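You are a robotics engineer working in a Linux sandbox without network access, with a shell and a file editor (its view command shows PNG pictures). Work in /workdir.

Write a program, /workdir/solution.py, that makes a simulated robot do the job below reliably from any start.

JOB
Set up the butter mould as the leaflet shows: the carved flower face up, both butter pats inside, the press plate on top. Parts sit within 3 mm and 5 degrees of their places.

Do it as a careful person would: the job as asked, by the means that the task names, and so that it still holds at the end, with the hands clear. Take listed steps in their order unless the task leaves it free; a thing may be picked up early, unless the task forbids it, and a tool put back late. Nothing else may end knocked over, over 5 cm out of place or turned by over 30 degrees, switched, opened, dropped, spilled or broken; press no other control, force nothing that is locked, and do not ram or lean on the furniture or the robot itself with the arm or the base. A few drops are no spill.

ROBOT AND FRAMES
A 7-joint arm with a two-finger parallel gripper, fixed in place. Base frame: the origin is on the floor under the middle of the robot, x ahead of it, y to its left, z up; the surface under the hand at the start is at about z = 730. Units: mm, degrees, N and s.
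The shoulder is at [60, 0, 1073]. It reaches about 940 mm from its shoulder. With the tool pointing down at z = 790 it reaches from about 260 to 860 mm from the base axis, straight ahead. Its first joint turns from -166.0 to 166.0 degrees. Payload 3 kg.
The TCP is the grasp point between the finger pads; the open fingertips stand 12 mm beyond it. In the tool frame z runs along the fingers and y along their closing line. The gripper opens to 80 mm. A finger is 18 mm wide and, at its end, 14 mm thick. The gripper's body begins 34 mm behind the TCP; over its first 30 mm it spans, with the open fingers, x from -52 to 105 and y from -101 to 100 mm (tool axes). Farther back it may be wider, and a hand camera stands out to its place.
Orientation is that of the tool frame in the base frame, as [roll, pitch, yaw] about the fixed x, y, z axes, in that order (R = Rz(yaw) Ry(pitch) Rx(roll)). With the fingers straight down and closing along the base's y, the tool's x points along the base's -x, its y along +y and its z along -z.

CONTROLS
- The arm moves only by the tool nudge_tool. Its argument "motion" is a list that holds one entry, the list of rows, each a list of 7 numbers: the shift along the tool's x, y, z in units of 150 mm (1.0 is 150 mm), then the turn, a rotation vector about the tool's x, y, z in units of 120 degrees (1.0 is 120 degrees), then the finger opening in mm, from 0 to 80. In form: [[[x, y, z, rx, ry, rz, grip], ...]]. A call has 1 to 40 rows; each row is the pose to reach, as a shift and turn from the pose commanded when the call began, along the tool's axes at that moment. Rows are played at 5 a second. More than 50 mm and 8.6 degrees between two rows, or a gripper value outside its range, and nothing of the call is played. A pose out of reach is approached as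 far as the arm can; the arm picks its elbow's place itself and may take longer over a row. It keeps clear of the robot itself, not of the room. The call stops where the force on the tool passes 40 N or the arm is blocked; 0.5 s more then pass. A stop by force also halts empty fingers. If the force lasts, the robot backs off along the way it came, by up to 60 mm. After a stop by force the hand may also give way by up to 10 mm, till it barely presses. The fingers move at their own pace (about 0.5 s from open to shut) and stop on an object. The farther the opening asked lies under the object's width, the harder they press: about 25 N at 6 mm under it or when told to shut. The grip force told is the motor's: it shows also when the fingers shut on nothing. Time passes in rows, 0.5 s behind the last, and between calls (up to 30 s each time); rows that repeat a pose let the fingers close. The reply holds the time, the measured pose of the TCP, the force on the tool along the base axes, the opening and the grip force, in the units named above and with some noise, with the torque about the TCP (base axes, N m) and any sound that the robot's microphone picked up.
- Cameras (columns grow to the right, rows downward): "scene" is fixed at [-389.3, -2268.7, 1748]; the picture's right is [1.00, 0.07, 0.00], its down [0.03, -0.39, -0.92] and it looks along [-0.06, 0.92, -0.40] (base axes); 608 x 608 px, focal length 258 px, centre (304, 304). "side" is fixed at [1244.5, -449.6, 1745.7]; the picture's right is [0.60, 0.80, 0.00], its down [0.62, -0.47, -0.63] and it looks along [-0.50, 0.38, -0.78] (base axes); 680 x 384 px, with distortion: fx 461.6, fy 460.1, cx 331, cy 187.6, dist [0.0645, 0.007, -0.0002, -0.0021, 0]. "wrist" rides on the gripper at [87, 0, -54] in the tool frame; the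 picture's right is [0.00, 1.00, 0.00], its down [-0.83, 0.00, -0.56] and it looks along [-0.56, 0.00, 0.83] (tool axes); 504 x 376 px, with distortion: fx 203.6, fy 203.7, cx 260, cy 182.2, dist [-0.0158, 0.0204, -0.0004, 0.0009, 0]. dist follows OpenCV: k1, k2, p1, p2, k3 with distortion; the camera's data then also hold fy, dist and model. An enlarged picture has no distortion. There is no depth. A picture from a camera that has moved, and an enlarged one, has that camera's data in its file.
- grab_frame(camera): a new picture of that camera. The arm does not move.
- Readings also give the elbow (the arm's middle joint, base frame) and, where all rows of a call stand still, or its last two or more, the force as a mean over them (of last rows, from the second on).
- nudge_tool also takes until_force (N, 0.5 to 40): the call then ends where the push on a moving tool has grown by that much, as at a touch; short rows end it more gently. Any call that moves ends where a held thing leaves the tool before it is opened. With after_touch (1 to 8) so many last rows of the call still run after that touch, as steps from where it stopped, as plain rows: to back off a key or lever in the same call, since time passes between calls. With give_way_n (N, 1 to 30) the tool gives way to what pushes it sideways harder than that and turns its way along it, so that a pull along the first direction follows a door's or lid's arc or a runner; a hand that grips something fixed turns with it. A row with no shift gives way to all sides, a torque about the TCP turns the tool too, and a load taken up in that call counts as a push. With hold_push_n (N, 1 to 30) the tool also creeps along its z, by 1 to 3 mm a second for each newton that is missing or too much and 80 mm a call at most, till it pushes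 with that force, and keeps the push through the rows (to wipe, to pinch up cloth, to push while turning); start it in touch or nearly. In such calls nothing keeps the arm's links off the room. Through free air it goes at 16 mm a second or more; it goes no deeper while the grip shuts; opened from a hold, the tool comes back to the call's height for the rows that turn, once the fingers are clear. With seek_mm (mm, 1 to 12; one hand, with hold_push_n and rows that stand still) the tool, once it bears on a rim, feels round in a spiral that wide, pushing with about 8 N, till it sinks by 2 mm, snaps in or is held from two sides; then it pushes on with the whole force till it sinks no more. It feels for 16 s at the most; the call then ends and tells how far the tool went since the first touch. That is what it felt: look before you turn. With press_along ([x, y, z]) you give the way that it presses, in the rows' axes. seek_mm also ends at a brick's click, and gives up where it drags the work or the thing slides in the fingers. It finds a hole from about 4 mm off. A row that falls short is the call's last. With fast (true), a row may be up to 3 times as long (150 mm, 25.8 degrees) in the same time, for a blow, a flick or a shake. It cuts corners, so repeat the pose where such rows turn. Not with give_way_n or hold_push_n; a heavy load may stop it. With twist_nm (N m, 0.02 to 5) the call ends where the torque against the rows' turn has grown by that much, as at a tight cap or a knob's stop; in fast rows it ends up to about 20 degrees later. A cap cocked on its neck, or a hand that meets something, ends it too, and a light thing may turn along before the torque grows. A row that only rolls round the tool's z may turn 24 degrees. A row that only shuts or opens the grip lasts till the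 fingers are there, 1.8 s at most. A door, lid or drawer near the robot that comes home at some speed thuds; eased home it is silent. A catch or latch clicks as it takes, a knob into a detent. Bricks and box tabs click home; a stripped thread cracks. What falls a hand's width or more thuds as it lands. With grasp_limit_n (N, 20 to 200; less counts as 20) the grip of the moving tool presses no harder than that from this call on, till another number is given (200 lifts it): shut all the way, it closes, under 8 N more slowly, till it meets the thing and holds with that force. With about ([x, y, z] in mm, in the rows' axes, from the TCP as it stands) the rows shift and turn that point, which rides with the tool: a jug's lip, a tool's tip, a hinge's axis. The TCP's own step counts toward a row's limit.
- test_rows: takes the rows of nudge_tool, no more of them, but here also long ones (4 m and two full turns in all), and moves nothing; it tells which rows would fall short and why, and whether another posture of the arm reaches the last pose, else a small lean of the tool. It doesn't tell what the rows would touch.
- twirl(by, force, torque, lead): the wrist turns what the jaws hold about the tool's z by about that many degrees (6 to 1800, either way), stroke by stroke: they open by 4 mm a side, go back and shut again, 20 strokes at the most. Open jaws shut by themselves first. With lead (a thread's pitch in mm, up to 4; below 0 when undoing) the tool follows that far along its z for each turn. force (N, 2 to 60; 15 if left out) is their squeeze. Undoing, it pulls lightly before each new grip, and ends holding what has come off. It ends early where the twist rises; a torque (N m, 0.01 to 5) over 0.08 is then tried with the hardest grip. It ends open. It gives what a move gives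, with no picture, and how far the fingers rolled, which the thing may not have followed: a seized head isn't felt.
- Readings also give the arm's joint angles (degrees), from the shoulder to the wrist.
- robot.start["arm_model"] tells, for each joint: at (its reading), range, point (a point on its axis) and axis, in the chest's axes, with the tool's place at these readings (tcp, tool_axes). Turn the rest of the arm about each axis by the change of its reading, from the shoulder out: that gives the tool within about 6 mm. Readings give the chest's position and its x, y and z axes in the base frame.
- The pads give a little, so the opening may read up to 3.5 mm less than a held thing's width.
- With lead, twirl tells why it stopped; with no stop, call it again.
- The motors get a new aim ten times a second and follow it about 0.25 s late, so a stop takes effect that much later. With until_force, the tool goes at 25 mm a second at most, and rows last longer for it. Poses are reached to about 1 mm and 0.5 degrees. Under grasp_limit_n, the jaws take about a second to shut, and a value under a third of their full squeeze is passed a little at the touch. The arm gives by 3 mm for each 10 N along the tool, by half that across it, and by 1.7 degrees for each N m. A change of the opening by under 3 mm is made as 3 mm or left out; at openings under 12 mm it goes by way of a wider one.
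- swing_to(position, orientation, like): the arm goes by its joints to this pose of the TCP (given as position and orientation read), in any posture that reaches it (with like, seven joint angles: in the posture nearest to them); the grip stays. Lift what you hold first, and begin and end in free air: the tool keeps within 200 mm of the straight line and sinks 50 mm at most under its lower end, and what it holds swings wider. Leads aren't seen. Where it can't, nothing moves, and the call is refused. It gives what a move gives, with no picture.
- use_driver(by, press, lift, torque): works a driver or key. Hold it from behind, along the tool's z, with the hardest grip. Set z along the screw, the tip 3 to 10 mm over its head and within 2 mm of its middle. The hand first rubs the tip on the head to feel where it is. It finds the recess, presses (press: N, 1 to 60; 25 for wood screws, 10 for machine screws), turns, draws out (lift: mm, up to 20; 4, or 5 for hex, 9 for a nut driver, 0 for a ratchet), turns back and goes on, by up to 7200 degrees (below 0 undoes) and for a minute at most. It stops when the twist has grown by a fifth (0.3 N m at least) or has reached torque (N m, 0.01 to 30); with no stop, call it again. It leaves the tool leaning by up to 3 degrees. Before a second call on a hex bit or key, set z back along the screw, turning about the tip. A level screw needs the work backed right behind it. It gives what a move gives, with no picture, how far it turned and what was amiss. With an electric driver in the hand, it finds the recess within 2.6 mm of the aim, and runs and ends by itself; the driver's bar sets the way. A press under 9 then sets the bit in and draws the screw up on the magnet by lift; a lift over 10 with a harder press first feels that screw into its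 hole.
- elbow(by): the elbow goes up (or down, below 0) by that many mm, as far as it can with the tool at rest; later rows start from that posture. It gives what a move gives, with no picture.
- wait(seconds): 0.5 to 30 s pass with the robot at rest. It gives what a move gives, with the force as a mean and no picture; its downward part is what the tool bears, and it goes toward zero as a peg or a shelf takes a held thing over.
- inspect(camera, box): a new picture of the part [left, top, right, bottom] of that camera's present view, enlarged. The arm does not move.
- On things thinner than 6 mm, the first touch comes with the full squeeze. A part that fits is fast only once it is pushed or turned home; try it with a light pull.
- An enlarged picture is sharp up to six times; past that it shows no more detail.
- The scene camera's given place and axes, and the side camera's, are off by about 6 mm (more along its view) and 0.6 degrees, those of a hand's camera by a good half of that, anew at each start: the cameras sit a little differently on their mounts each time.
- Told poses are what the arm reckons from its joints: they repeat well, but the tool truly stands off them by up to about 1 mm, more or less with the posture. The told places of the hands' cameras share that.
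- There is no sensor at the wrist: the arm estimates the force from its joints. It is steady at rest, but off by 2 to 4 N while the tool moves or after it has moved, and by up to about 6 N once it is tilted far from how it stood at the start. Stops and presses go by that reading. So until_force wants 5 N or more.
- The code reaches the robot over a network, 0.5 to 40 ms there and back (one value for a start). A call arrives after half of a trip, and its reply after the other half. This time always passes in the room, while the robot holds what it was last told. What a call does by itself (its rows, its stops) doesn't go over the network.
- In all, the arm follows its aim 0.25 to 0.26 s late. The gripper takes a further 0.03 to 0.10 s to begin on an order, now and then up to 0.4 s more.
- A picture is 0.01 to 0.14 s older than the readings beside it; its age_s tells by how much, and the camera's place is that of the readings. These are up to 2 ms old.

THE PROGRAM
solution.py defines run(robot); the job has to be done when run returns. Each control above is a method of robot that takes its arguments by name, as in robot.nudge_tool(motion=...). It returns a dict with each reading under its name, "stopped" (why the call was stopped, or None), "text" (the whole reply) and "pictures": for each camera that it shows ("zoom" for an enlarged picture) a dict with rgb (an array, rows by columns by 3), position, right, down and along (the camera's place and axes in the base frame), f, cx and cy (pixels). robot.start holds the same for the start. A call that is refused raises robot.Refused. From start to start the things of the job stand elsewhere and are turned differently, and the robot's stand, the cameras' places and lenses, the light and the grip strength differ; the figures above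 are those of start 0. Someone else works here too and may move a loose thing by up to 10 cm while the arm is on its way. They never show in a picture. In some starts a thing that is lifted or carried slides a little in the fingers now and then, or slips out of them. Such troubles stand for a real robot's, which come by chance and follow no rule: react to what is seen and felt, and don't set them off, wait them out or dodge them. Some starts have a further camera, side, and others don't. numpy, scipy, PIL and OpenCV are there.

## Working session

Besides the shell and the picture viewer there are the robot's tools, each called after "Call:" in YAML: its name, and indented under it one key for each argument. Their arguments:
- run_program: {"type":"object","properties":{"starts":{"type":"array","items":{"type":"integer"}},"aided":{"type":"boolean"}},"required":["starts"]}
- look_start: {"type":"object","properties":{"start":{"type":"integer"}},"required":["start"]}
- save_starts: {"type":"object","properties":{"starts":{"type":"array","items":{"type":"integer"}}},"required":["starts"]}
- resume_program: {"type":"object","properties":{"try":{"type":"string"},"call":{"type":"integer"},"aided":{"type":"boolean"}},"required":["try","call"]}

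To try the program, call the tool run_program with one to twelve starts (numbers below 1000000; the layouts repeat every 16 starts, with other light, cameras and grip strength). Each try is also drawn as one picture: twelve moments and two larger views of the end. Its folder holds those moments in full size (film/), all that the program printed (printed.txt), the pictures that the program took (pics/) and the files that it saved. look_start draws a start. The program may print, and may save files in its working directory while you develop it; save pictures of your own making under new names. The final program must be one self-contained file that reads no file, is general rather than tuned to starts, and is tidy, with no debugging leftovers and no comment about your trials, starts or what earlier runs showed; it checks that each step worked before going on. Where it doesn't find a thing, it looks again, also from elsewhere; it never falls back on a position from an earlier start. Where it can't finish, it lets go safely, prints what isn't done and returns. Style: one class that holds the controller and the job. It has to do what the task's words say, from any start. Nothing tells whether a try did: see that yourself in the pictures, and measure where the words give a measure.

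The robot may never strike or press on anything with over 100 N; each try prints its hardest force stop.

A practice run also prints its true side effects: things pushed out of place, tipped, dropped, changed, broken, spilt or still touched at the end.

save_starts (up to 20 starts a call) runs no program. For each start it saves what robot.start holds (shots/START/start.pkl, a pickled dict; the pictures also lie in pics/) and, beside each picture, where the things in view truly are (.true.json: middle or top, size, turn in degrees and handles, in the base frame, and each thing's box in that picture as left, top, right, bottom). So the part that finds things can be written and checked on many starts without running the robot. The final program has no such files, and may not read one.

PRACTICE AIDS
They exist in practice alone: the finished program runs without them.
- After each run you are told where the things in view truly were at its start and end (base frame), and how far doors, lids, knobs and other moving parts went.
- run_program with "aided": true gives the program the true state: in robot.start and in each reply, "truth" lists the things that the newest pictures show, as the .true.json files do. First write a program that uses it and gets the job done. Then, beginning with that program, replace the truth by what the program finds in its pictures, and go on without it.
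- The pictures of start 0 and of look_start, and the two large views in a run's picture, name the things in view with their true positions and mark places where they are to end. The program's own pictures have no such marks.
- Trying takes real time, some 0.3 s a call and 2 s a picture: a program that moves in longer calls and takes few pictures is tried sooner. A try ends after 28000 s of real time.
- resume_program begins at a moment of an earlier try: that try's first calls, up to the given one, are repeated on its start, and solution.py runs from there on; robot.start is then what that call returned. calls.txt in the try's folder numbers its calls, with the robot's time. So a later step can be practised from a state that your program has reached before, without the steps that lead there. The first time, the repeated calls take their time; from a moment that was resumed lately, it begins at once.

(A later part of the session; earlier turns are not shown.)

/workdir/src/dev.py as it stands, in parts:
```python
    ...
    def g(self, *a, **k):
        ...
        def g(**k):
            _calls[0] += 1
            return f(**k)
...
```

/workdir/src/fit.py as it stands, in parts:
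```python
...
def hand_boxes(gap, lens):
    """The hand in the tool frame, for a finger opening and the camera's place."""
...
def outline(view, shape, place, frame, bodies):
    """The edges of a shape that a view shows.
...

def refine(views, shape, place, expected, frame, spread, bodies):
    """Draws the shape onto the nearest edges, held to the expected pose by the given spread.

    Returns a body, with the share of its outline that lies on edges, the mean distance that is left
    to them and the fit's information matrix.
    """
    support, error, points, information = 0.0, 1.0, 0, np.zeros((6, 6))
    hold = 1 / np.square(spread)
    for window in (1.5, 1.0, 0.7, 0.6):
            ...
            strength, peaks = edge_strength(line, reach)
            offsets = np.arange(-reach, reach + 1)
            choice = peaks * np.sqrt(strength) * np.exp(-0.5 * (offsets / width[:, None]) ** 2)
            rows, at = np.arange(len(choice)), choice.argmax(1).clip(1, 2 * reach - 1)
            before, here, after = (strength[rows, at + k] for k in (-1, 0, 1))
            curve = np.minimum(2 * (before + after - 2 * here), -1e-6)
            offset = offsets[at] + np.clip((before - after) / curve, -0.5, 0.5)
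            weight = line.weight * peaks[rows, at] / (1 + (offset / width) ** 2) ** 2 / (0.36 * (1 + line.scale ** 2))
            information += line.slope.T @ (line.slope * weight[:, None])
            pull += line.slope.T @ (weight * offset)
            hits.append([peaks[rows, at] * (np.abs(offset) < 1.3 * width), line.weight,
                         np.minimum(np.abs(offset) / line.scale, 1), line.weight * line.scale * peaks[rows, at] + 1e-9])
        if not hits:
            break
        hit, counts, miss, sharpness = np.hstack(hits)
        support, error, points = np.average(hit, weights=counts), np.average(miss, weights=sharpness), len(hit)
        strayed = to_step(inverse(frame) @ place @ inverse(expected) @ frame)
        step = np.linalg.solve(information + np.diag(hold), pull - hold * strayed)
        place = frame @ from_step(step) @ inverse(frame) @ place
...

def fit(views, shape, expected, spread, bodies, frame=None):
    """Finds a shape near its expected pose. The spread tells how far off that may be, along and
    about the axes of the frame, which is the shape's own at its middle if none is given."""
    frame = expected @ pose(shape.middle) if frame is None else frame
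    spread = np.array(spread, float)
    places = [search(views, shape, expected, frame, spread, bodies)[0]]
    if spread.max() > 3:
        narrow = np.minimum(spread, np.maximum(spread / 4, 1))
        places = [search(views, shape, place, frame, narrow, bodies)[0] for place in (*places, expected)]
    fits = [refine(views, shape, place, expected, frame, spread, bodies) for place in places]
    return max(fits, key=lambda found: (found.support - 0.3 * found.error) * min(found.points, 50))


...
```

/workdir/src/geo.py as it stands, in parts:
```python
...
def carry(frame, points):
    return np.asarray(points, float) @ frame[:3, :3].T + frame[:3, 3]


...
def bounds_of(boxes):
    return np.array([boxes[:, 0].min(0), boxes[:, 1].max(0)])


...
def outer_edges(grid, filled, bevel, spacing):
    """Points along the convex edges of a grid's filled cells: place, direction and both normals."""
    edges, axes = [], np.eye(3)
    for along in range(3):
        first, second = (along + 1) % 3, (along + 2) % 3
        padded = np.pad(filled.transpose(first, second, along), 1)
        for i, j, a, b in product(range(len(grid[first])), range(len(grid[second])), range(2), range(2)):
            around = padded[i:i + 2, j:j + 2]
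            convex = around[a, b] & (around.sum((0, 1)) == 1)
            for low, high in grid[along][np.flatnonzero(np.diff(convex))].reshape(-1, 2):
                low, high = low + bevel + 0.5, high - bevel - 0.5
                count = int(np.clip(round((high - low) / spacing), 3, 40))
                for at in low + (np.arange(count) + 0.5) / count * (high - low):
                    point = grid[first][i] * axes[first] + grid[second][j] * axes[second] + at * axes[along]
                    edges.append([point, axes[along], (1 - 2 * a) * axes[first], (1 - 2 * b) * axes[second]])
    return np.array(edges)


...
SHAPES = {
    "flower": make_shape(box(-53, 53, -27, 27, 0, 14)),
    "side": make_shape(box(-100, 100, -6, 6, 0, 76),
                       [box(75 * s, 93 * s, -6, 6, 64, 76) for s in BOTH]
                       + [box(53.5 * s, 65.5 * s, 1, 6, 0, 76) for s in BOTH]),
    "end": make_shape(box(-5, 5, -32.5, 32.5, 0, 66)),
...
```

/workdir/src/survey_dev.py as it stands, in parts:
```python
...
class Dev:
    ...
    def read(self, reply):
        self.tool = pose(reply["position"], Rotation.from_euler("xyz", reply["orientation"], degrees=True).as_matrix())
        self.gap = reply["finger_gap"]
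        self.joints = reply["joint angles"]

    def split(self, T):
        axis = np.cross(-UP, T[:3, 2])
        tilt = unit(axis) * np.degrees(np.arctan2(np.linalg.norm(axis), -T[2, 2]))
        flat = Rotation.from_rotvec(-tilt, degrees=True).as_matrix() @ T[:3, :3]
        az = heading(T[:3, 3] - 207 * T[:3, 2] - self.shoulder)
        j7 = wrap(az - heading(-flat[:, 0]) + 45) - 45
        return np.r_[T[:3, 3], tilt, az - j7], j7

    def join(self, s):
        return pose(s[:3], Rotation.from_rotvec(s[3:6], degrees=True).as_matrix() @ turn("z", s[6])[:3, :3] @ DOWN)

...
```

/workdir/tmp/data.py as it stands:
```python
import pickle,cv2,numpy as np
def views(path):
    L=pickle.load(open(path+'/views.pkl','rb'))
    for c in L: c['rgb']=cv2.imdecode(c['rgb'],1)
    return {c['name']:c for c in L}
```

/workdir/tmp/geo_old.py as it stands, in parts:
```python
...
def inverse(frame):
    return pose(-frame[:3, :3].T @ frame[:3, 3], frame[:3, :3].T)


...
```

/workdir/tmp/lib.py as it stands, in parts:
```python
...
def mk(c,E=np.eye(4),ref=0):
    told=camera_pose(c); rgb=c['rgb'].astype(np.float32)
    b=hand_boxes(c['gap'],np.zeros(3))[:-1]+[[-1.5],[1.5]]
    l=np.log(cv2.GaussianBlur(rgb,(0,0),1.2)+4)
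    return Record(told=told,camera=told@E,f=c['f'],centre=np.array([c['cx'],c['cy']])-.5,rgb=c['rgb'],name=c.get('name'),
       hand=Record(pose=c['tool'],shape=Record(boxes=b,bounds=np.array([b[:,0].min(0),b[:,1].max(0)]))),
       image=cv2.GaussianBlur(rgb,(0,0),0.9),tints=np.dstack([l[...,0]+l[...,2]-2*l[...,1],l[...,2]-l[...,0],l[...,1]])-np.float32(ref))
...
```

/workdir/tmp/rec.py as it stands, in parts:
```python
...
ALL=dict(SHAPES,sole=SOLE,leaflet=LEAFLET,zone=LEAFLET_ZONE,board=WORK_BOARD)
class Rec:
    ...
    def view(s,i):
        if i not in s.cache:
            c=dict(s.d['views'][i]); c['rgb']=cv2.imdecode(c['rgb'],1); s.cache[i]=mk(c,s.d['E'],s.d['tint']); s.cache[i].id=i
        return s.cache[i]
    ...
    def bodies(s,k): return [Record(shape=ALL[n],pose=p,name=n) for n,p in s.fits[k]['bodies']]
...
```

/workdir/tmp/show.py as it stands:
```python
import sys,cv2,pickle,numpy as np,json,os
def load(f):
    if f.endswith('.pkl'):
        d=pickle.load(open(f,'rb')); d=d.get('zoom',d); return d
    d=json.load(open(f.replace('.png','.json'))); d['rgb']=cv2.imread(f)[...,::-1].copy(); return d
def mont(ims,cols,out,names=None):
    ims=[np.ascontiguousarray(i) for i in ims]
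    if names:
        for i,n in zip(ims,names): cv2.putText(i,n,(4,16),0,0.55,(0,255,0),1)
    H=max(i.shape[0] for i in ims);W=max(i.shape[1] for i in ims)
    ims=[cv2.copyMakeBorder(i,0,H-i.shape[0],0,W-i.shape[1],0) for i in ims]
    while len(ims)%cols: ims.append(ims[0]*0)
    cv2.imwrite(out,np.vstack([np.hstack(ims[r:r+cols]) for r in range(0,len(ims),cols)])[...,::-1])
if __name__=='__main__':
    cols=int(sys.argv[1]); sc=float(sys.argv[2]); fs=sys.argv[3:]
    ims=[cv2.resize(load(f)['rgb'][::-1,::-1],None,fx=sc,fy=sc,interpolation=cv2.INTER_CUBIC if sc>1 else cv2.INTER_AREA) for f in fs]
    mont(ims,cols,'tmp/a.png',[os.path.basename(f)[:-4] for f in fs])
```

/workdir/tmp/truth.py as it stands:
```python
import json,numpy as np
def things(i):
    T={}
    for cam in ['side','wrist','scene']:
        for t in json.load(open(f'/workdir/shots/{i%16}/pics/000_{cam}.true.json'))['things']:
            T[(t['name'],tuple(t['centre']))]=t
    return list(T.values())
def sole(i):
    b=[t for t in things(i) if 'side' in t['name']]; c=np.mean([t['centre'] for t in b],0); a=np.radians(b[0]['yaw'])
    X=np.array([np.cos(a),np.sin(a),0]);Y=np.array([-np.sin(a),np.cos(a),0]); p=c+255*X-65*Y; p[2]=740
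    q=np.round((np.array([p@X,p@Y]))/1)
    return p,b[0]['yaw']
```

```bash
cd /workdir && export OMP_NUM_THREADS=1 && python3 tmp/rec.py 028_start20 2 v73 185 v74 o190 && cp tmp/a.png tmp/b.png && python3 tmp/rec.py 031_start25 2 v103 451 v104 o456; cat > tmp/t46.py <<'E'
import re,glob,os
num=lambda l:[float(x) for x in re.findall(r'-?\d+\.\d*',l)]
for d in sorted(glob.glob('/workdir/runs/02[4-9]*')+glob.glob('/workdir/runs/03*')):
    f=d+'/log.txt'
    if not os.path.exists(f): continue
    kind=None; sides=[]; grips=[]; wide=[]; last=None
    for l in open(f):
        m=re.match(r'> advance (\w+)',l)
        if m: kind=m.group(1)
        if l.startswith('> insert'): grips=[]; wide=[]
        if kind!='end': continue
        if re.match(r' +fit#\d+ side',l): sides.append(num(l.split(']',1)[1]))
        if re.match(r' +fit#\d+ end',l): wide.append(num(l.split(']',1)[1]))
        if l.startswith('< see_work') and 'None' not in l: grips.append(num(l)[7])
        if l.startswith('    play'): last=num(l)
        if l.startswith('> lower'): s=sides[-2:]; tcp=last[1]
        if l.startswith('< lower'):
            v=num(l); print(os.path.basename(d), 'x%+.0f'%v[0],'grip',grips,'wide %.1f'%(wide[1][1]-wide[0][1]),'tcp %.1f'%tcp,'sides',[(round(q[1],1),round(q[9],1)) for q in s],'y',v[1], 'F' if 'False' in l else '')
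        if l.startswith('< misfit side') and num(l)[1]>4: print('    LEAN'); kind=None
E
python3 tmp/t46.py | cut -c1-170
```

```text
024_start10 x+60 grip [-0.25, -0.42, -0.5, -0.79] wide -0.6 tcp -0.5 sides [(34.2, -0.0), (-33.8, 0.1)] y 0.85 
024_start10 x-59 grip [-0.78, -0.77, -0.76, -0.68] wide 5.1 tcp -0.4 sides [(34.1, 0.0), (-33.9, 0.2)] y 0.55 
024_start14 x+59 grip [-0.49, -0.38, -0.41, -0.71] wide 1.9 tcp -0.6 sides [(34.3, -0.0), (-33.8, 0.1)] y 0.71 
024_start14 x-59 grip [-3.3, -3.83, -3.53, -3.34] wide 0.3 tcp -3.4 sides [(33.8, 0.1), (-34.2, -0.1)] y 1.64 
024_start2 x+59 grip [-0.24, -0.39, -0.59, -1.1] wide -0.0 tcp -0.5 sides [(-34.0, 0.1), (33.9, 0.1)] y 1.38 
024_start2 x-59 grip [0.65, -0.05, -0.34, -0.84] wide -0.4 tcp -0.3 sides [(-34.5, -0.1), (34.2, 0.1)] y 0.07 
024_start4 x+59 grip [-4.46, -4.73, -4.42, -3.89] wide 0.6 tcp -4.5 sides [(34.2, 0.1), (-33.9, 0.4)] y 0.84 
024_start4 x-59 grip [-0.66, -1.0, -1.45, -2.08] wide -0.2 tcp -1.3 sides [(34.0, 0.0), (-33.9, 0.2)] y 1.78 
024_start9 x+60 grip [-1.01, -1.39, -1.49, -2.03] wide 0.2 tcp -1.3 sides [(34.5, 0.1), (-34.0, 0.1)] y 0.74 
024_start9 x-59 grip [-1.18, -2.32, -2.38, -3.07] wide 0.6 tcp -2.0 sides [(34.3, -0.0), (-34.0, 0.3)] y 1.91 
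025_start16 x+59 grip [-0.35, -3.65, -3.81, -3.62] wide 4.6 tcp -3.9 sides [(-33.7, 0.6), (34.6, 0.1)] y 1.91 
    LEAN
025_start19 x+60 grip [-0.31, -0.76, -1.08, -1.57] wide 3.2 tcp -0.4 sides [(-34.3, -0.1), (34.5, 0.0)] y 1.19 
    LEAN
026_start16 x+60 grip [-0.43, -0.58, -0.81, -0.74] wide 4.1 tcp -0.6 sides [(-33.7, 0.1), (33.8, -0.0)] y 0.93 
026_start16 x-59 grip [-15.41, -15.88, -16.21, -16.6] wide 25.9 tcp -15.9 sides [(-33.9, -0.1), (34.4, -0.3)] y 0.67 F
    LEAN
026_start16 x-59 grip [-0.58, -1.07, -1.15, -1.32] wide 0.6 tcp -0.6 sides [(-33.9, 0.2), (34.7, -0.2)] y 1.77 
026_start17 x+60 grip [0.09, 0.23, -0.02, -0.37] wide 0.1 tcp 0.6 sides [(-33.7, 0.1), (34.1, -0.1)] y 0.93 
026_start19 x+60 grip [-0.92, -1.1, -1.33, -1.46] wide 1.9 tcp -0.8 sides [(-33.9, 0.1), (34.5, 0.0)] y 0.54 
026_start19 x-59 grip [0.31, -0.15, -0.28, -0.4] wide -0.5 tcp -0.2 sides [(-34.0, 0.1), (34.1, 0.2)] y 1.5 
026_start22 x+60 grip [-0.15, 0.08, 0.22, -0.39] wide -0.1 tcp 1.0 sides [(34.5, 0.1), (-34.0, 0.1)] y 1.07 
026_start22 x-59 grip [-0.18, -0.23, -0.58, -1.34] wide -0.5 tcp -0.2 sides [(34.4, 0.1), (-33.9, 0.2)] y 1.39 
027_start16 x+60 grip [-0.51, -0.59, -1.08, -1.77] wide 0.3 tcp -0.8 sides [(-34.1, 0.0), (34.6, -0.2)] y 0.52 
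027_start16 x-58 grip [-0.24, -0.04, -0.28, -0.76] wide 2.9 tcp 0.2 sides [(-34.3, 0.3), (34.4, 0.1)] y 1.78 
    LEAN
027_start19 x-60 grip [0.26, 0.17, -0.07, -0.57] wide 4.4 tcp -0.5 sides [(33.7, 0.3), (33.8, 0.3)] y 1.92 
027_start19 x+60 grip [-1.5, -2.0, -2.3, -2.87] wide 1.9 tcp -2.0 sides [(-33.7, 0.1), (34.4, -0.3)] y 0.81 
027_start22 x+59 grip [0.46, 0.23, 0.32, 0.08] wide 0.1 tcp 0.5 sides [(-34.0, -0.0), (34.3, -0.1)] y 1.05 
028_start20 x+60 grip [-0.01, -0.38, -0.14, -0.49] wide -0.4 tcp 0.8 sides [(34.2, 0.1), (-34.0, -0.0)] y 1.03 
028_start20 x-59 grip [-0.61, -1.9, -3.46, -3.94] wide 4.3 tcp -3.7 sides [(33.7, 0.1), (-35.1, 1.2)] y 2.6 
    LEAN
028_start20 x-59 grip [-1.05, -1.62, -1.63, -1.86] wide -0.0 tcp -1.4 sides [(34.2, 0.3), (-33.8, 0.4)] y 1.35 
028_start20 x+59 grip [0.04, -0.17, -0.15, -0.53] wide 1.2 tcp 0.1 sides [(34.6, -0.0), (-34.2, 0.1)] y 1.36 
028_start21 x+60 grip [-0.82, -1.11, -1.18, -0.88] wide 0.2 tcp -0.6 sides [(34.3, -0.1), (-33.7, 0.2)] y 1.04 
028_start21 x-59 grip [-1.14, -1.72, -2.0, -2.6] wide 0.3 tcp -1.8 sides [(34.0, 0.1), (-33.9, 0.2)] y 1.23 
028_start23 x+60 grip [0.19, -1.19, -1.2, -1.46] wide 1.9 tcp -1.4 sides [(34.4, -0.0), (-33.6, 0.4)] y 1.01 
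028_start23 x-59 grip [-0.3, -0.52, -0.85, -1.98] wide 4.2 tcp -0.8 sides [(34.2, -0.2), (-33.7, 0.3)] y 1.33 
028_start24 x+60 grip [-1.74, -1.4, -1.51, -1.83] wide 0.1 tcp -0.9 sides [(-33.9, 0.0), (34.0, 0.1)] y 0.53 
028_start24 x-59 grip [-0.39, -0.9, -1.15, -1.89] wide -0.0 tcp -0.5 sides [(-33.9, -0.0), (34.0, 0.1)] y 1.29 
030_start16 x+60 grip [0.05, -3.26, -3.65, -3.65] wide -0.2 tcp -2.9 sides [(-34.1, 0.2), (34.1, 0.2)] y 1.4 
    LEAN
030_start16 x+60 grip [-0.77, -1.0, -1.15, -1.48] wide 0.2 tcp -0.6 sides [(-33.7, 0.1), (34.0, -0.0)] y 1.41 
030_start16 x-59 grip [0.83, 0.95, 1.17, 1.36, 1.1, 1.04, 1.21, 0.84, 1.0, 1.28] wide -6.6 tcp -1.1 sides [(-33.9, -0.0), (34.7, -0.2)] y 0.67 
030_start19 x+59 grip [-5.03, -4.82, -4.88, -4.85] wide 0.3 tcp -4.2 sides [(-34.0, 0.6), (34.6, 0.1)] y 2.0 
    LEAN
030_start19 x+60 grip [0.3, 0.62, 0.44, 0.88] wide 3.0 tcp -0.4 sides [(-33.9, 0.2), (34.2, 0.0)] y 2.0 
030_start19 x-59 grip [0.09, 0.69, 0.73, 0.62] wide 2.8 tcp -0.4 sides [(-34.5, 0.1), (34.0, 0.3)] y 1.03 
    LEAN
030_start22 x-59 grip [0.45, 0.45, 0.6, -0.07] wide 0.5 tcp 1.0 sides [(34.1, 0.1), (-33.9, 0.1)] y 0.98 
030_start22 x+59 grip [-0.37, -0.38, -0.03, 0.07] wide 0.1 tcp 0.5 sides [(34.4, -0.0), (-34.0, 0.1)] y 0.96 
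031_start17 x+58 grip [14.87, 14.79, 14.4, 14.36, 18.83, 18.83, 18.68] wide 5.5 tcp -19.4 sides [(-34.1, 0.2), (34.2, -0.1)] y 1.44 F
    LEAN
031_start17 x+60 grip [-0.82, -2.0, -2.68, -2.43] wide -3.0 tcp 2.9 sides [(-33.8, 0.4), (34.3, 0.0)] y 1.67 
031_start17 x-60 grip [-0.06, -0.01, -0.34, -0.72] wide -0.2 tcp -0.4 sides [(-35.0, 0.7), (34.4, -0.3)] y 0.26 
    LEAN
031_start17 x+58 grip [0.43, 0.29, 0.23, -0.1] wide -0.1 tcp -0.7 sides [(-34.7, 0.2), (33.9, 0.5)] y -2.3 
    LEAN
031_start17 x+59 grip [0.83, 0.54, 0.32, 0.04] wide -0.0 tcp 0.9 sides [(-33.9, 0.1), (34.1, 0.0)] y 0.62 
031_start17 x-59 grip [-0.15, -0.36, -0.69, -1.12] wide 0.6 tcp -1.0 sides [(-34.4, 0.8), (34.3, -0.3)] y 0.91 
    LEAN
031_start18 x+59 grip [-0.21, -0.04, -0.37, -0.61] wide 1.3 tcp 0.0 sides [(-34.3, -0.1), (34.4, 0.0)] y 0.69 
    LEAN
031_start19 x-59 grip [0.57, 0.9, 1.02, 1.24] wide 2.5 tcp 1.6 sides [(-34.4, 0.2), (33.7, 0.4)] y -1.7 
    LEAN
    LEAN
031_start19 x+60 grip [-1.32, -1.69, -1.9, -2.39] wide 3.0 tcp -1.7 sides [(-34.4, -0.1), (34.4, 0.0)] y 0.13 
031_start19 x-59 grip [-0.26, -2.88, -3.01, -3.47] wide 2.9 tcp -3.1 sides [(-34.4, 2.6), (33.9, 0.1)] y 0.73 
    LEAN
031_start19 x+60 grip [-1.73, -2.17, -1.82, -2.06] wide 0.8 tcp -1.8 sides [(-34.0, 0.4), (34.9, 0.1)] y 1.42 
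031_start19 x-59 grip [0.09, -0.05, -0.73, -1.57, -2.01, -2.19, -3.09, -2.94, -3.56, -3.82, -3.59, -3.79, -3.04, -2.89, -2.9, -2.03, -1.83, -1.59, -1.58] wide 4.2 tcp -1.
031_start19 x-59 grip [0.7, 0.34, -0.03, -0.48] wide 1.0 tcp 0.3 sides [(-33.9, 0.3), (34.2, 0.0)] y 1.85 
031_start25 x+60 grip [-0.63, -1.23, -1.1, -1.67] wide -0.4 tcp -1.1 sides [(34.3, 0.0), (-33.9, 0.1)] y 0.09 
031_start25 x-59 grip [0.66, 1.36, 1.18, 0.81] wide -0.6 tcp 1.9 sides [(33.9, -0.0), (-34.9, 1.4)] y 2.4 
    LEAN
031_start25 x+59 grip [0.41, 1.07, 1.65, 2.1] wide -1.2 tcp 1.8 sides [(34.3, 0.1), (-33.9, 0.2)] y 0.99 
031_start25 x-59 grip [6.4, 6.14, 6.02, 5.6] wide 0.2 tcp 7.1 sides [(34.0, 0.0), (-33.8, 0.2)] y 0.99 
031_start25 x-59 grip [-0.36, -0.53, -0.71, -1.23] wide 0.8 tcp -0.9 sides [(33.9, -0.1), (-34.4, 0.8)] y 1.16 
```

View /workdir/tmp/b.png

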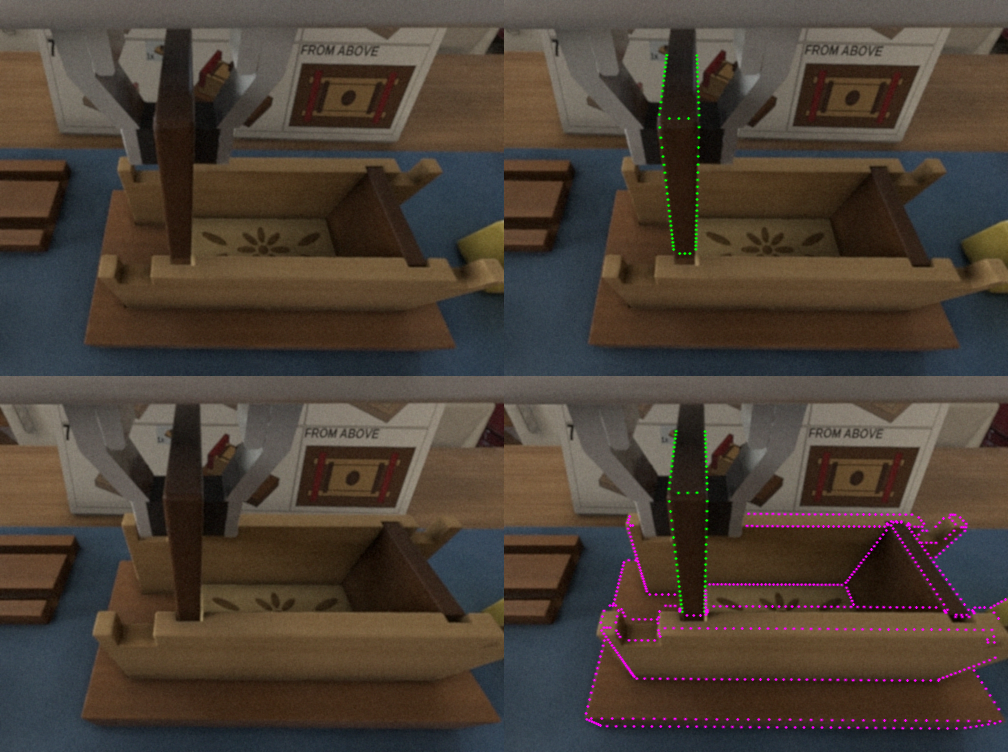

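View /workdir/tmp/a.png

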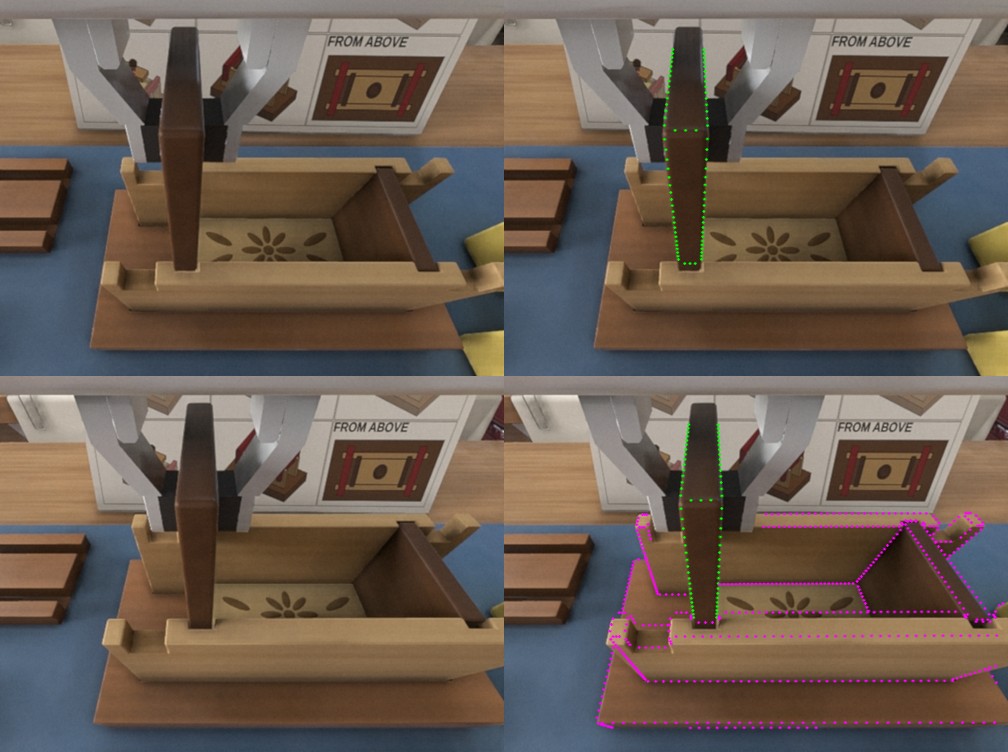

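```bash
cd /workdir && export OMP_NUM_THREADS=1 && cat tmp/lib.py | head -40; cat > tmp/t47.py <<'E'
exec(open('/workdir/tmp/rec.py').read().split("if __name__")[0])
ims=[]
for run,k in (('031_start25',441),('028_start20',175),('028_start21',None),('028_start24',None)):
    r=Rec(run)
    if k is None: k=[i for i,f in enumerate(r.fits) if f['name']=='end' and tuple(f['spread'])==(1.2,0.6,1.2,0.4,1.2,0.4)][0]
    f=r.fits[k]; v=r.view(f['views'][0])
    line=outline(v,SHAPES['end'],f['expected'],f['frame'],r.bodies(k))
    im=cv2.resize(np.clip(v.rgb*1.6,0,255).astype(np.uint8),None,fx=3,fy=3,interpolation=cv2.INTER_CUBIC)
    for p in line.pixels: cv2.circle(im,tuple(np.rint((p+0.5)*3-0.5).astype(int)),1,(0,255,0),-1)
    c=(line.pixels.mean(0)*3).astype(int)
    im=np.pad(im,((600,600),(600,600),(0,0)))[c[1]+600-450:c[1]+600+520,c[0]+600-150:c[0]+600+150]
    ims.append(im[::-1,::-1]); print(run,k,line.scale.min(),line.scale.max())
cv2.imwrite('/workdir/tmp/a.png',np.hstack(ims)[...,::-1])
E
python3 tmp/t47.py
```

```text
import sys,time,pickle; sys.path[:0]=['/workdir/tmp']
for _f in ('geo','fit','plan'):
    try: exec(compile(open(f'/workdir/src/{_f}.py').read(),f'/workdir/src/{_f}.py','exec'))
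    except FileNotFoundError: pass
from data import views as loadviews
from show import mont
from truth import things, sole as truesole
np.set_printoptions(precision=2,suppress=True,linewidth=200)
def mk(c,E=np.eye(4),ref=0):
    told=camera_pose(c); rgb=c['rgb'].astype(np.float32)
    b=hand_boxes(c['gap'],np.zeros(3))[:-1]+[[-1.5],[1.5]]
    l=np.log(cv2.GaussianBlur(rgb,(0,0),1.2)+4)
    return Record(told=told,camera=told@E,f=c['f'],centre=np.array([c['cx'],c['cy']])-.5,rgb=c['rgb'],name=c.get('name'),
       hand=Record(pose=c['tool'],shape=Record(boxes=b,bounds=np.array([b[:,0].min(0),b[:,1].max(0)]))),
       image=cv2.GaussianBlur(rgb,(0,0),0.9),tints=np.dstack([l[...,0]+l[...,2]-2*l[...,1],l[...,2]-l[...,0],l[...,1]])-np.float32(ref))
def draw(v,items,bodies=(),im=None,col=(0,255,0)):
    im=v.rgb.copy() if im is None else im
    for b in items:
        l=outline(v,b.shape,b.pose,b.pose,[o for o in bodies if o is not b])
        for a in l.pixels: cv2.circle(im,tuple(int(x*8) for x in a),6,col,-1,cv2.LINE_AA,3)
    return im
KIND={'carved flower plate':'flower','grooved side board':'side','dark end board':'end','red clamp':'clamp','butter pat':'pat','knobbed press plate':'press','butter mould sole':'sole'}
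def trueparts(s):
    out=[]
    for t in things(s):
        if t['name'] in KIND:
            k=KIND[t['name']]; out.append((k,shift(*t['centre'])@turn('z',t['yaw'])@shift(z=-t['size'][2]/2),t['tilt']))
    return out
031_start25 441 2.2352384180848386 4.386363016422036
028_start20 175 2.2043770208029643 4.201744820631642
028_start21 141 2.244381460698695 4.733050235233521
028_start24 140 2.2413674537727934 4.569844834817048
```

View /workdir/tmp/a.png

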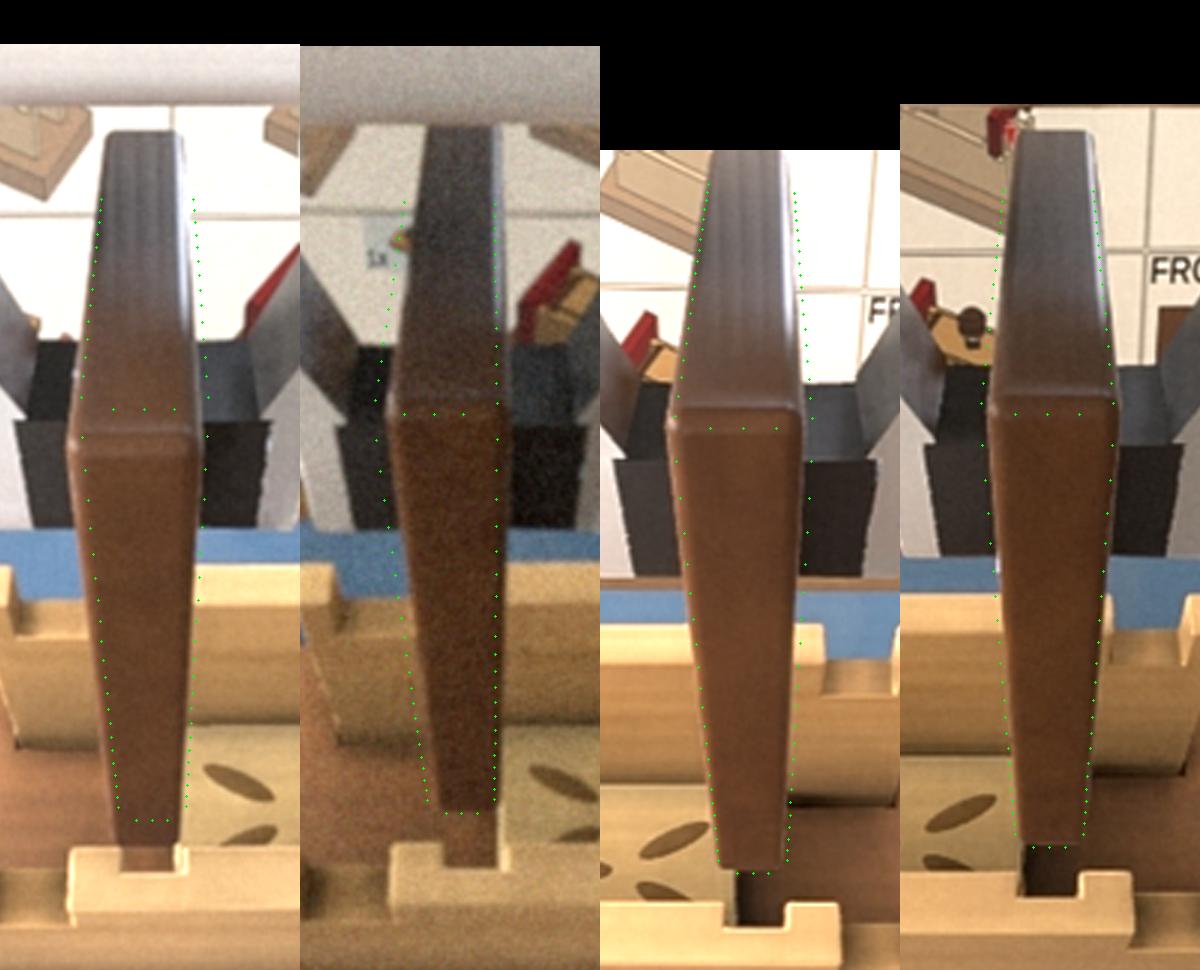

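```bash
cd /workdir && export OMP_NUM_THREADS=1 && cat > tmp/t48.py <<'E'
exec(open('/workdir/tmp/rec.py').read().split("if __name__")[0])
import glob,os
NAR=(1.2,0.6,1.2,0.4,1.2,0.4)
cases=[]
for d in sorted(glob.glob('/workdir/runs/02[6-9]*')+glob.glob('/workdir/runs/03*')):
    run=os.path.basename(d)
    if not os.path.exists(d+'/rec.pkl'): continue
    r=Rec(run); prev=-99
    for k,f in enumerate(r.fits):
        if f['name']=='end' and np.shape(f['spread'])==(6,) and tuple(f['spread'])==NAR:
            v=r.view(f['views'][0])
            if f['views'][0]!=prev+1: cases.append([run,k,[]])
            prev=f['views'][0]
            c=dict(r.d['views'][prev])
            cases[-1][2].append(dict(view=c,E=r.d['E'],tint=r.d['tint'],bodies=f['bodies'],tool=f['frame'],grip=inverse(f['frame'])@f['expected']))
cases=[c for c in cases if len(c[2])>=4]
for c in cases: c[2]=c[2][:4]
pickle.dump(cases,open('/workdir/tmp/endcases.pkl','wb')); print(len(cases))
E
python3 tmp/t48.py; cat > tmp/t49.py <<'E'
exec(open('/workdir/tmp/rec.py').read().split("if __name__")[0])
cases=pickle.load(open('/workdir/tmp/endcases.pkl','rb'))
spreads=np.array([(1.2, 0.6, 1.2, 0.4, 1.2, 0.4), (6, 0.6, 6, 0.4, 10, 0.4)])
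def prep(s):
    c=dict(s['view']); c['rgb']=cv2.imdecode(c['rgb'],1); v=mk(c,s['E'],s['tint'])
    b=hand_boxes(c['gap'],np.zeros(3))[:-1]+[[-1.],[1.]]
    v.hand.shape=Record(boxes=b,bounds=bounds_of(b))
    return v,[Record(shape=ALL[n],pose=p) for n,p in s['bodies']]
def dense(n):
    src=open('/workdir/src/geo.py').read().replace("spacing), 3, 40)","spacing), %d, 40)"%n); g={}; exec(src,g); return g['SHAPES']['end']
refine0=refine
src=open('/workdir/src/fit.py').read(); i=src.index('def refine'); j=src.index('def fit(')
def swelled(sd):
    s=src[i:j].replace("""            information += line.slope.T @ (line.slope * weight[:, None])
            pull += line.slope.T @ (weight * offset)
""","""            swell = weight * line.scale
            slope = line.slope - np.outer(line.scale, swell @ line.slope) / (swell @ line.scale + %f)
            information += slope.T @ (line.slope * weight[:, None])
            pull += slope.T @ (weight * offset)
"""%(1/sd**2)); g=dict(globals()); exec(s,g); return g['refine']
V=[('now',SHAPES['end'],refine0),('d8',dense(8),refine0),('sw',SHAPES['end'],swelled(0.3)),('d8sw',dense(8),swelled(0.3))]
print(' '*18,*['%-24s'%v[0] for v in V])
res=[]
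for run,k,seq in cases:
    P=[prep(s) for s in seq]; out=[]
    for name,shape,refine in V:
        grip=seq[0]['grip']; o=[]
        for s,(v,b) in zip(seq,P):
            fits=[fit([v],shape,s['tool']@grip,sp,b,s['tool']) for sp in spreads]
            f=fits[1] if fits[1].support>fits[0].support+0.05 else fits[0]
            grip=inverse(s['tool'])@f.pose
            low=max(([0,0,0],[0,0,66]),key=lambda p:carry(grip,p)[2])
            o.append((carry(grip,low)-carry(seq[0]['grip'],low))[0])
        out.append(o)
    res.append(out); print('%-12s %4d '%(run,k),*['%-24s'%' '.join('%4.1f'%x for x in o) for o in out],flush=True)
res=np.array(res); print('median',np.median(res,0)[:,2],'mad',np.median(np.abs(res-np.median(res,0)),0)[:,2])
E
python3 tmp/t49.py
```

```text
52
                   now                      d8                       sw                       d8sw                    
026_start16   152  -1.0 -1.1 -0.3 -0.6      -1.0 -1.0 -0.1 -0.4      -0.5 -0.6 -0.4 -0.3      -0.6 -0.6 -0.4 -0.3     
026_start16   202  -25.7 -26.3 -26.9 -27.4  -23.0 -20.5 -20.2 -20.6  -22.4 -22.2 -22.2 -22.2  -19.7 -18.6 -18.4 -18.4 
026_start16   266  -0.2 -0.2 -0.4 -1.0       2.5  1.9  2.1  1.5       0.3  1.0  1.3  1.2       2.8  2.2  2.7  2.7     
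026_start16   318  -0.8 -1.6 -1.7 -2.0      -0.7 -1.6 -1.3 -1.5      -0.5 -1.0 -1.2 -1.3      -0.5 -0.4 -0.2 -0.4     
026_start17   159  -0.1 -0.7 -1.0 -1.3       0.1 -0.2 -0.2 -0.6       0.2  0.3  0.3  0.2       0.5  0.3  0.2  0.3     
026_start19   152  -0.4 -0.1 -0.0 -0.4      -0.5 -0.3 -0.2 -0.5      -0.2 -0.2  0.0 -0.0      -2.6 -2.5 -2.4 -3.2     
026_start19   189  -0.0  0.4  0.6  0.0       0.0 -0.4 -0.2 -1.1       0.2  1.0  0.8  0.7       0.2  0.1  0.4 -0.5     
026_start22   156   0.6  1.1  1.3  0.7       0.7  1.2  1.5  0.9       0.8  1.3  1.6  1.5       1.0  1.4  1.8  1.6     
026_start22   287   0.0 -0.1  0.0 -0.7       0.0  0.8  1.0  0.1       1.3  1.4  1.3  1.2       0.2  1.2  1.3  1.1     
027_start16   237  -0.8 -0.8 -0.3 -0.6      -0.8 -0.0 -0.0 -0.3      -0.6 -0.5 -0.5 -0.3      -0.6  0.3  0.5  0.7     
027_start16   276  -0.4  0.7  0.5  0.0       1.8  1.1  2.1  1.6      -0.1  0.8  1.1  0.8       1.9  1.6  1.7  0.6     
027_start19   405  -0.3 -0.3 -0.5 -0.8       0.5  0.7  0.4  0.0       0.1 -0.7 -0.6 -1.1       0.9 -0.7 -1.1 -1.8     
027_start19   435  -0.6 -0.7 -0.8 -1.0      -2.2 -2.1 -1.4 -2.1      -2.9 -2.8 -2.4 -3.0      -2.0 -2.8 -0.8 -1.3     
027_start22   333  -0.2 -0.4 -0.4 -0.6      -0.2 -0.4 -0.4 -0.6      -0.0 -0.0 -0.1 -0.1      -0.1 -0.1 -0.2  0.0     
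028_start20   146  -0.7 -1.1 -0.8 -1.2      -0.8 -0.6 -0.1 -0.4      -0.5 -0.3  0.3  0.2      -0.6 -1.1  0.3  0.2     
028_start20   175  -0.8 -1.7 -3.3 -3.9      -0.8 -0.3 -1.4 -2.0      -0.5 -0.5 -0.9 -1.1      -0.5 -0.5 -0.9 -1.1     
028_start20   252  -1.7 -1.7 -1.7 -2.0      -2.6 -2.6 -2.4 -2.6      -2.0 -2.3 -2.4 -2.4      -1.7 -2.0 -2.0 -2.2     
028_start20   292  -0.6 -0.8 -1.0 -1.1      -0.7 -0.9 -0.6 -0.8      -0.4 -0.5 -0.2 -0.1      -0.6 -0.5 -0.1  0.1     
028_start21   141  -0.4 -0.4 -0.3 -0.8      -0.2 -0.1 -0.2 -0.8       0.1  0.3  0.4  0.4       0.3  0.5  0.3  0.4     
028_start21   170  -0.6 -1.0 -1.1 -1.8      -0.5 -0.9 -1.0 -1.7      -0.2 -0.4 -0.4 -0.5      -0.1 -0.4 -0.4 -0.4     
028_start23   130  -0.6 -1.2 -0.5 -0.7      -0.5 -1.1 -0.1 -0.4      -0.2  0.1  0.4  0.5      -0.2  0.2  0.5  0.7     
028_start23   159  -1.3 -1.5 -1.8 -2.1      -1.4 -1.3 -1.7 -2.0      -0.9 -1.0 -1.1 -3.5      -1.0 -0.9 -1.1 -3.5     
028_start24   140  -0.6 -0.1 -0.1 -0.3       0.1  0.3  0.1 -0.2       0.3  0.5  0.5  0.6       0.5  0.7  0.5  0.6     
028_start24   169  -0.9 -0.6 -0.5 -1.2      -0.3 -0.2 -0.4 -1.1      -0.5 -0.6 -0.6 -0.2       0.1  0.2  0.2  0.4     
030_start16   239  -0.9 -2.2 -2.4 -2.6      -0.3 -0.4 -1.2 -1.5       0.1 -0.4 -2.3 -2.9       0.2 -0.5 -1.0 -1.5     
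030_start16   270  -2.5 -3.6 -3.9 -4.2      -2.6 -4.0 -4.0 -4.4      -0.8 -1.0 -1.3 -1.5      -1.3 -1.8 -1.6 -1.7     
030_start16   382  -0.3 -1.2 -1.4 -1.6      -0.2 -2.4 -2.5 -2.9       0.1 -2.7 -2.7 -3.6       0.2 -0.7 -0.8 -0.6     
030_start16   436  -0.6 -0.9 -1.2 -1.6      -0.8 -0.8 -1.1 -1.5      -0.4 -0.7 -0.9 -1.1      -0.6 -0.6 -0.8 -1.0     
030_start19   286  -1.5 -2.2 -2.6 -2.9      -1.5 -2.4 -2.7 -3.0      -1.1 -1.8 -2.3 -3.0      -1.2 -2.1 -2.5 -3.3     
030_start19   358  -0.2 -0.6 -0.1 -0.3       1.5  1.6  1.6  1.3      -4.8 -4.9 -5.1 -4.7       1.6  1.8  1.5  1.6     
030_start19   396  -0.2 -0.3  0.2 -0.5      -0.1  0.8  0.8  0.3      -0.9 -0.8 -1.9 -2.7      -1.0 -0.8 -2.3 -2.8     
030_start22   319   0.7  0.9  1.1  0.4       1.3  1.2  1.4  1.0       1.1  1.3  0.9  1.0       1.5  1.4  1.6  1.6     
030_start22   348   0.1  0.3 -0.3 -0.2       0.2  0.3 -0.4 -0.3       0.4  0.6 -0.0  0.2       0.5  0.6  0.6  0.7     
031_start17   346  -6.6 -5.9 -5.1 -4.9      -6.6 -5.9 -0.9 -1.2      -6.6 -6.6 -6.1 -6.6      -6.6 -1.2 -1.4 -1.8     
031_start17   426   0.4  0.8  1.8  1.6       0.1 -0.1  2.3  2.1       0.2  0.3  0.9  0.9       3.2  3.4  5.2  4.9     
031_start17   468   0.2 -0.5 -1.0 -1.5      -0.4 -0.6 -0.2 -0.8       0.6  0.8 -0.0 -0.0      -0.1  0.0 -0.3 -0.4     
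031_start17   721  -0.2 -0.3 -0.4 -0.8      -0.0 -0.2 -0.3 -0.7       0.1 -0.1 -0.2 -0.4       0.2 -0.0 -0.1 -0.3     
031_start17   792   0.3  0.0  0.2 -0.1       0.3  0.0  0.1 -0.2       0.6  0.6  0.6  0.6       0.6  0.6  0.8  0.9     
031_start17   846  -0.9 -1.3 -1.5 -2.0      -1.0 -1.3 -1.4 -1.9      -0.3 -0.8 -0.8 -0.8      -0.6 -0.8 -0.8 -0.7     
031_start18   304  -0.5 -0.3 -0.5 -0.7      -0.5  0.4  0.2 -0.1      -0.3  0.1 -0.2 -0.1      -0.3  0.2 -0.2 -0.2     
031_start19  1185  -1.0 -1.5 -1.7 -2.1      -1.1 -1.6 -1.5 -1.9      -0.8 -1.3 -1.4 -1.5      -1.0 -1.4 -1.3 -1.4     
031_start19  1330  -0.2 -0.2 -0.2 -0.4      -0.1 -0.1 -0.1 -0.3       0.2  0.4  0.5  0.6       0.4  0.5  0.6  0.7     
031_start19  1373  -1.4 -1.4 -1.6 -1.9      -1.6 -1.3 -1.5 -1.8      -1.0 -1.1 -1.3 -1.6      -1.4 -1.2 -1.3 -1.7     
031_start19  1409   0.3 -1.0 -1.1 -1.8       0.9 -0.2 -0.1 -1.1       1.0 -0.7 -0.8 -1.7       1.3 -0.8 -0.3 -1.0     
031_start19  1558  -0.3 -0.5 -0.2 -0.4       1.1  0.4  0.6  0.2       1.2  1.5  1.9  2.1       1.5  1.7  2.0  2.2     
031_start19  1599  -0.9 -1.2 -0.8 -1.2      -0.4 -0.4 -0.5 -0.9      -2.5 -2.4 -2.6 -3.2       0.1 -2.3 -1.3 -1.7     
031_start19  1715   0.2  0.1 -0.0 -0.3       0.3  0.2  0.5  0.1       0.7  0.8  0.4  0.6       0.8  0.9  0.1  0.2     
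031_start25   403  -0.4 -0.2  0.3  0.0       0.0  0.2  0.5  0.1      -0.2  0.4  0.9  0.8       0.4  0.6  0.9  1.0     
031_start25   441   0.3  0.1  0.5  0.5       3.7  3.7  4.3  3.6       0.2 -0.3  0.2  0.1       0.5  0.5  0.6  0.7     
031_start25   553   0.6  1.6  2.8  2.5       3.4  3.1  3.2  2.9       0.7  1.0  2.3  2.3       2.3  3.0  3.2  3.1     
031_start25   584   0.1 -0.1 -0.3 -0.8       0.2  0.2  0.0 -0.6       0.5  0.5  0.4  0.3       0.5  0.5  0.4  0.3     
031_start25   777  -1.2 -1.4 -1.6 -2.0      -1.3 -1.3 -1.5 -2.0      -0.5 -0.8 -0.8 -0.7      -0.8 -0.9 -0.8 -0.7     
median [-0.52 -0.19 -0.17 -0.16] mad [0.6  0.8  0.78 0.77]
```

```bash
cd /workdir && grep -B12 "^! let_go" runs/031_start25/log.txt | cut -c1-235; for s in 17 19 25; do echo == $s; grep -m1 -B5 "fell short" runs/031_start$s/log.txt | cut -c1-250; done
```

```text
> set_down   t=916 call=472 cpu=324
    play 20 [-142.76  -40.15  169.71] err [-0.4  -0.35  0.37] gap=10.0 g=29.6 F=[-1.3, -0.1, 0.3] str=655 J=[41, 48, -28, 76, 8, 103, -86] 
    play 11 [-196.67  -60.66  170.11] err [-0.15  0.18  0.3 ] gap=10.0 g=29.0 F=[-1.4, -1.0, 1.2] str=679 J=[53, 58, -38, 66, 9, 113, -30] 
    play 20 u [-196.72  -60.15   51.61] err [-0.12 -0.39 -0.26] gap=10.0 g=29.2 F=[-1.2, -0.1, 0.2] str=685 J=[40, 64, -18, 63, 0, 104, -21] 
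      fit#520 end v [136] [-181.15  -75.67   90.31   69.77 -165.88    0.23] d [ 0.34  1.43  0.75  0.   -0.08  0.04] s=0.99 e=0.17 n=48
      fit#521 end v [136] [-179.48  -77.32   89.06   69.14 -164.7    -4.45] d [ 0.35 -0.92  2.01 -3.26 -0.07  0.11] s=0.95 e=0.11 n=48
    play 2 u [-195.42  -61.35   42.21] err [-0.03 -0.2   0.09] gap=10.0 g=28.8 F=[-1.3, -0.8, 0.6] str=684 J=[40, 65, -18, 63, 0, 103, -20] 
    play 2 u [-194.93  -61.56   32.11] err [ 0.2  -0.41  0.55] gap=10.0 g=29.3 F=[-1.9, 0.8, 0.4] str=686 J=[40, 66, -18, 62, 1, 103, -20] 
    play 7 u [-195.24  -61.08   25.71] err [ 1.91 -0.55 -1.49] gap=10.0 g=29.4 F=[-2.6, 0.0, 1.3] str=688 J=[40, 68, -18, 61, 1, 103, -20] stopped in row 8: the force on the tool changed by as much a
> let_go   t=934 call=480 cpu=324
    play 4 [-195.34  -61.08   25.71] err [-0.04  0.07 -0.06] gap=21.9 g=0.0 F=[-2.6, 0.0, 1.5] str=688 J=[40, 68, -18, 61, 1, 103, -20] 
    play 6 [-213.92  -42.05   26.5 ] err [ 2.88 -0.29  5.1 ] gap=21.9 g=0.1 F=[-2.0, 0.3, 1.2] str=714 J=[37, 78, -17, 41, 1, 113, -19] stopped in row 7: the force on the tool passed its limit at 
! let_go: RuntimeError('the arm was stopped: stopped in row 7: the force on the tool passed its limit at 48 N (the readings are from after the stop); the commanded pose is now the measured one')
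== 17
< pick gap=10.1 at [569.16 114.69 762.71 -69.65 -68.71  68.71]
> insert  1 t=2164 call=1081 cpu=484
    play 20 [ 256.31 -158.66  171.07] err [-0.36  0.9   1.03] gap=10.1 g=29.1 F=[-0.6, -3.7, -2.6] str=608 J=[22, 36, 5, 92, 11, 100, -47] 
    play 20 [ 45.99 -55.11 171.6 ] err [-0.02 -0.13  0.66] gap=10.1 g=28.5 F=[-1.6, -2.7, -3.0] str=666 J=[31, 50, 28, 72, -5, 98, -117] 
    play 10 [-41.95 -14.61 171.95] err [-8.95 17.55  7.26] gap=10.1 g=29.1 F=[-1.5, -0.7, -2.5] str=719 J=[50, 73, 29, 26, -15, 118, -152]  out of reach, approached as far as the arm can: row 9 (row 9: the arm is stretched; short by 10.0 mm
! insert: RuntimeError('the arm fell short of a pose')
== 19
      fit#1386 side v [304] [  0.34 -34.32  20.23   0.1   -0.03   0.02] d [ 0.34 -0.32  0.23  0.1  -0.03  0.02] s=0.85 e=0.31 n=202
      fit#1387 side v [304] [ -0.13  33.86  20.14   0.03   0.51 179.98] d [ 0.13  0.14  0.14  0.33 -0.02 -0.02] s=0.89 e=0.26 n=132
< see_work seat [-59.4   -0.08  30.     0.    -0.     0.34] grip [  0.34  -0.76  12.41 110.65 110.66 -28.7 ]
    play 20 u [-58.35   0.51 158.2 ] err [-7.24  0.69 -2.81] gap=10.0 g=22.5 F=[-0.3, 1.5, -1.2] str=718 J=[53, 76, 9, 20, -1, 119, -167]  out of reach, approached as far as the arm can: row 2 (row 2: the arm is stretched; short by 5.0 mm 
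    play 20 u [-58.99   0.87 155.3 ] err [-9.3   0.04 -3.91] gap=10.0 g=22.8 F=[-1.6, 1.0, -2.7] str=719 J=[52, 70, 9, 31, -1, 114, -167]  out of reach, approached as far as the arm can: row 1 (row 1: the arm is stretched; short by 6.0 mm 
! insert: RuntimeError('the arm fell short of a pose')
== 25
      fit#668 side v [193] [ -0.11  35.35  20.46   0.02   1.28 179.9 ] d [ 0.11 -1.35  0.46  0.82 -0.02 -0.09] s=0.68 e=0.26 n=107
      fit#669 side v [193] [  1.11 -33.91  19.99   0.01   0.     0.02] d [ 1.11  0.09 -0.01  0.01  0.    0.02] s=0.54 e=0.35 n=96
      fit#670 side v [193] [  1.03 -34.    20.    -0.05   0.02   0.04] d [ 1.03 -0.   -0.   -0.05  0.02  0.04] s=0.56 e=0.34 n=96
< see_work seat [-83.51   1.28  60.     0.    -0.     0.93] grip [ 0.55 -2.03 50.18  7.84 -7.24 89.4 ]
    play 11 [-85.3   -1.98 156.9 ] err [4.17 1.55 9.9 ] gap=15.4 g=30.8 F=[-2.3, -0.3, -0.6] str=519 J=[7, 23, 5, 115, -2, 43, 15] 
! insert: RuntimeError('the arm fell short of a pose')
```

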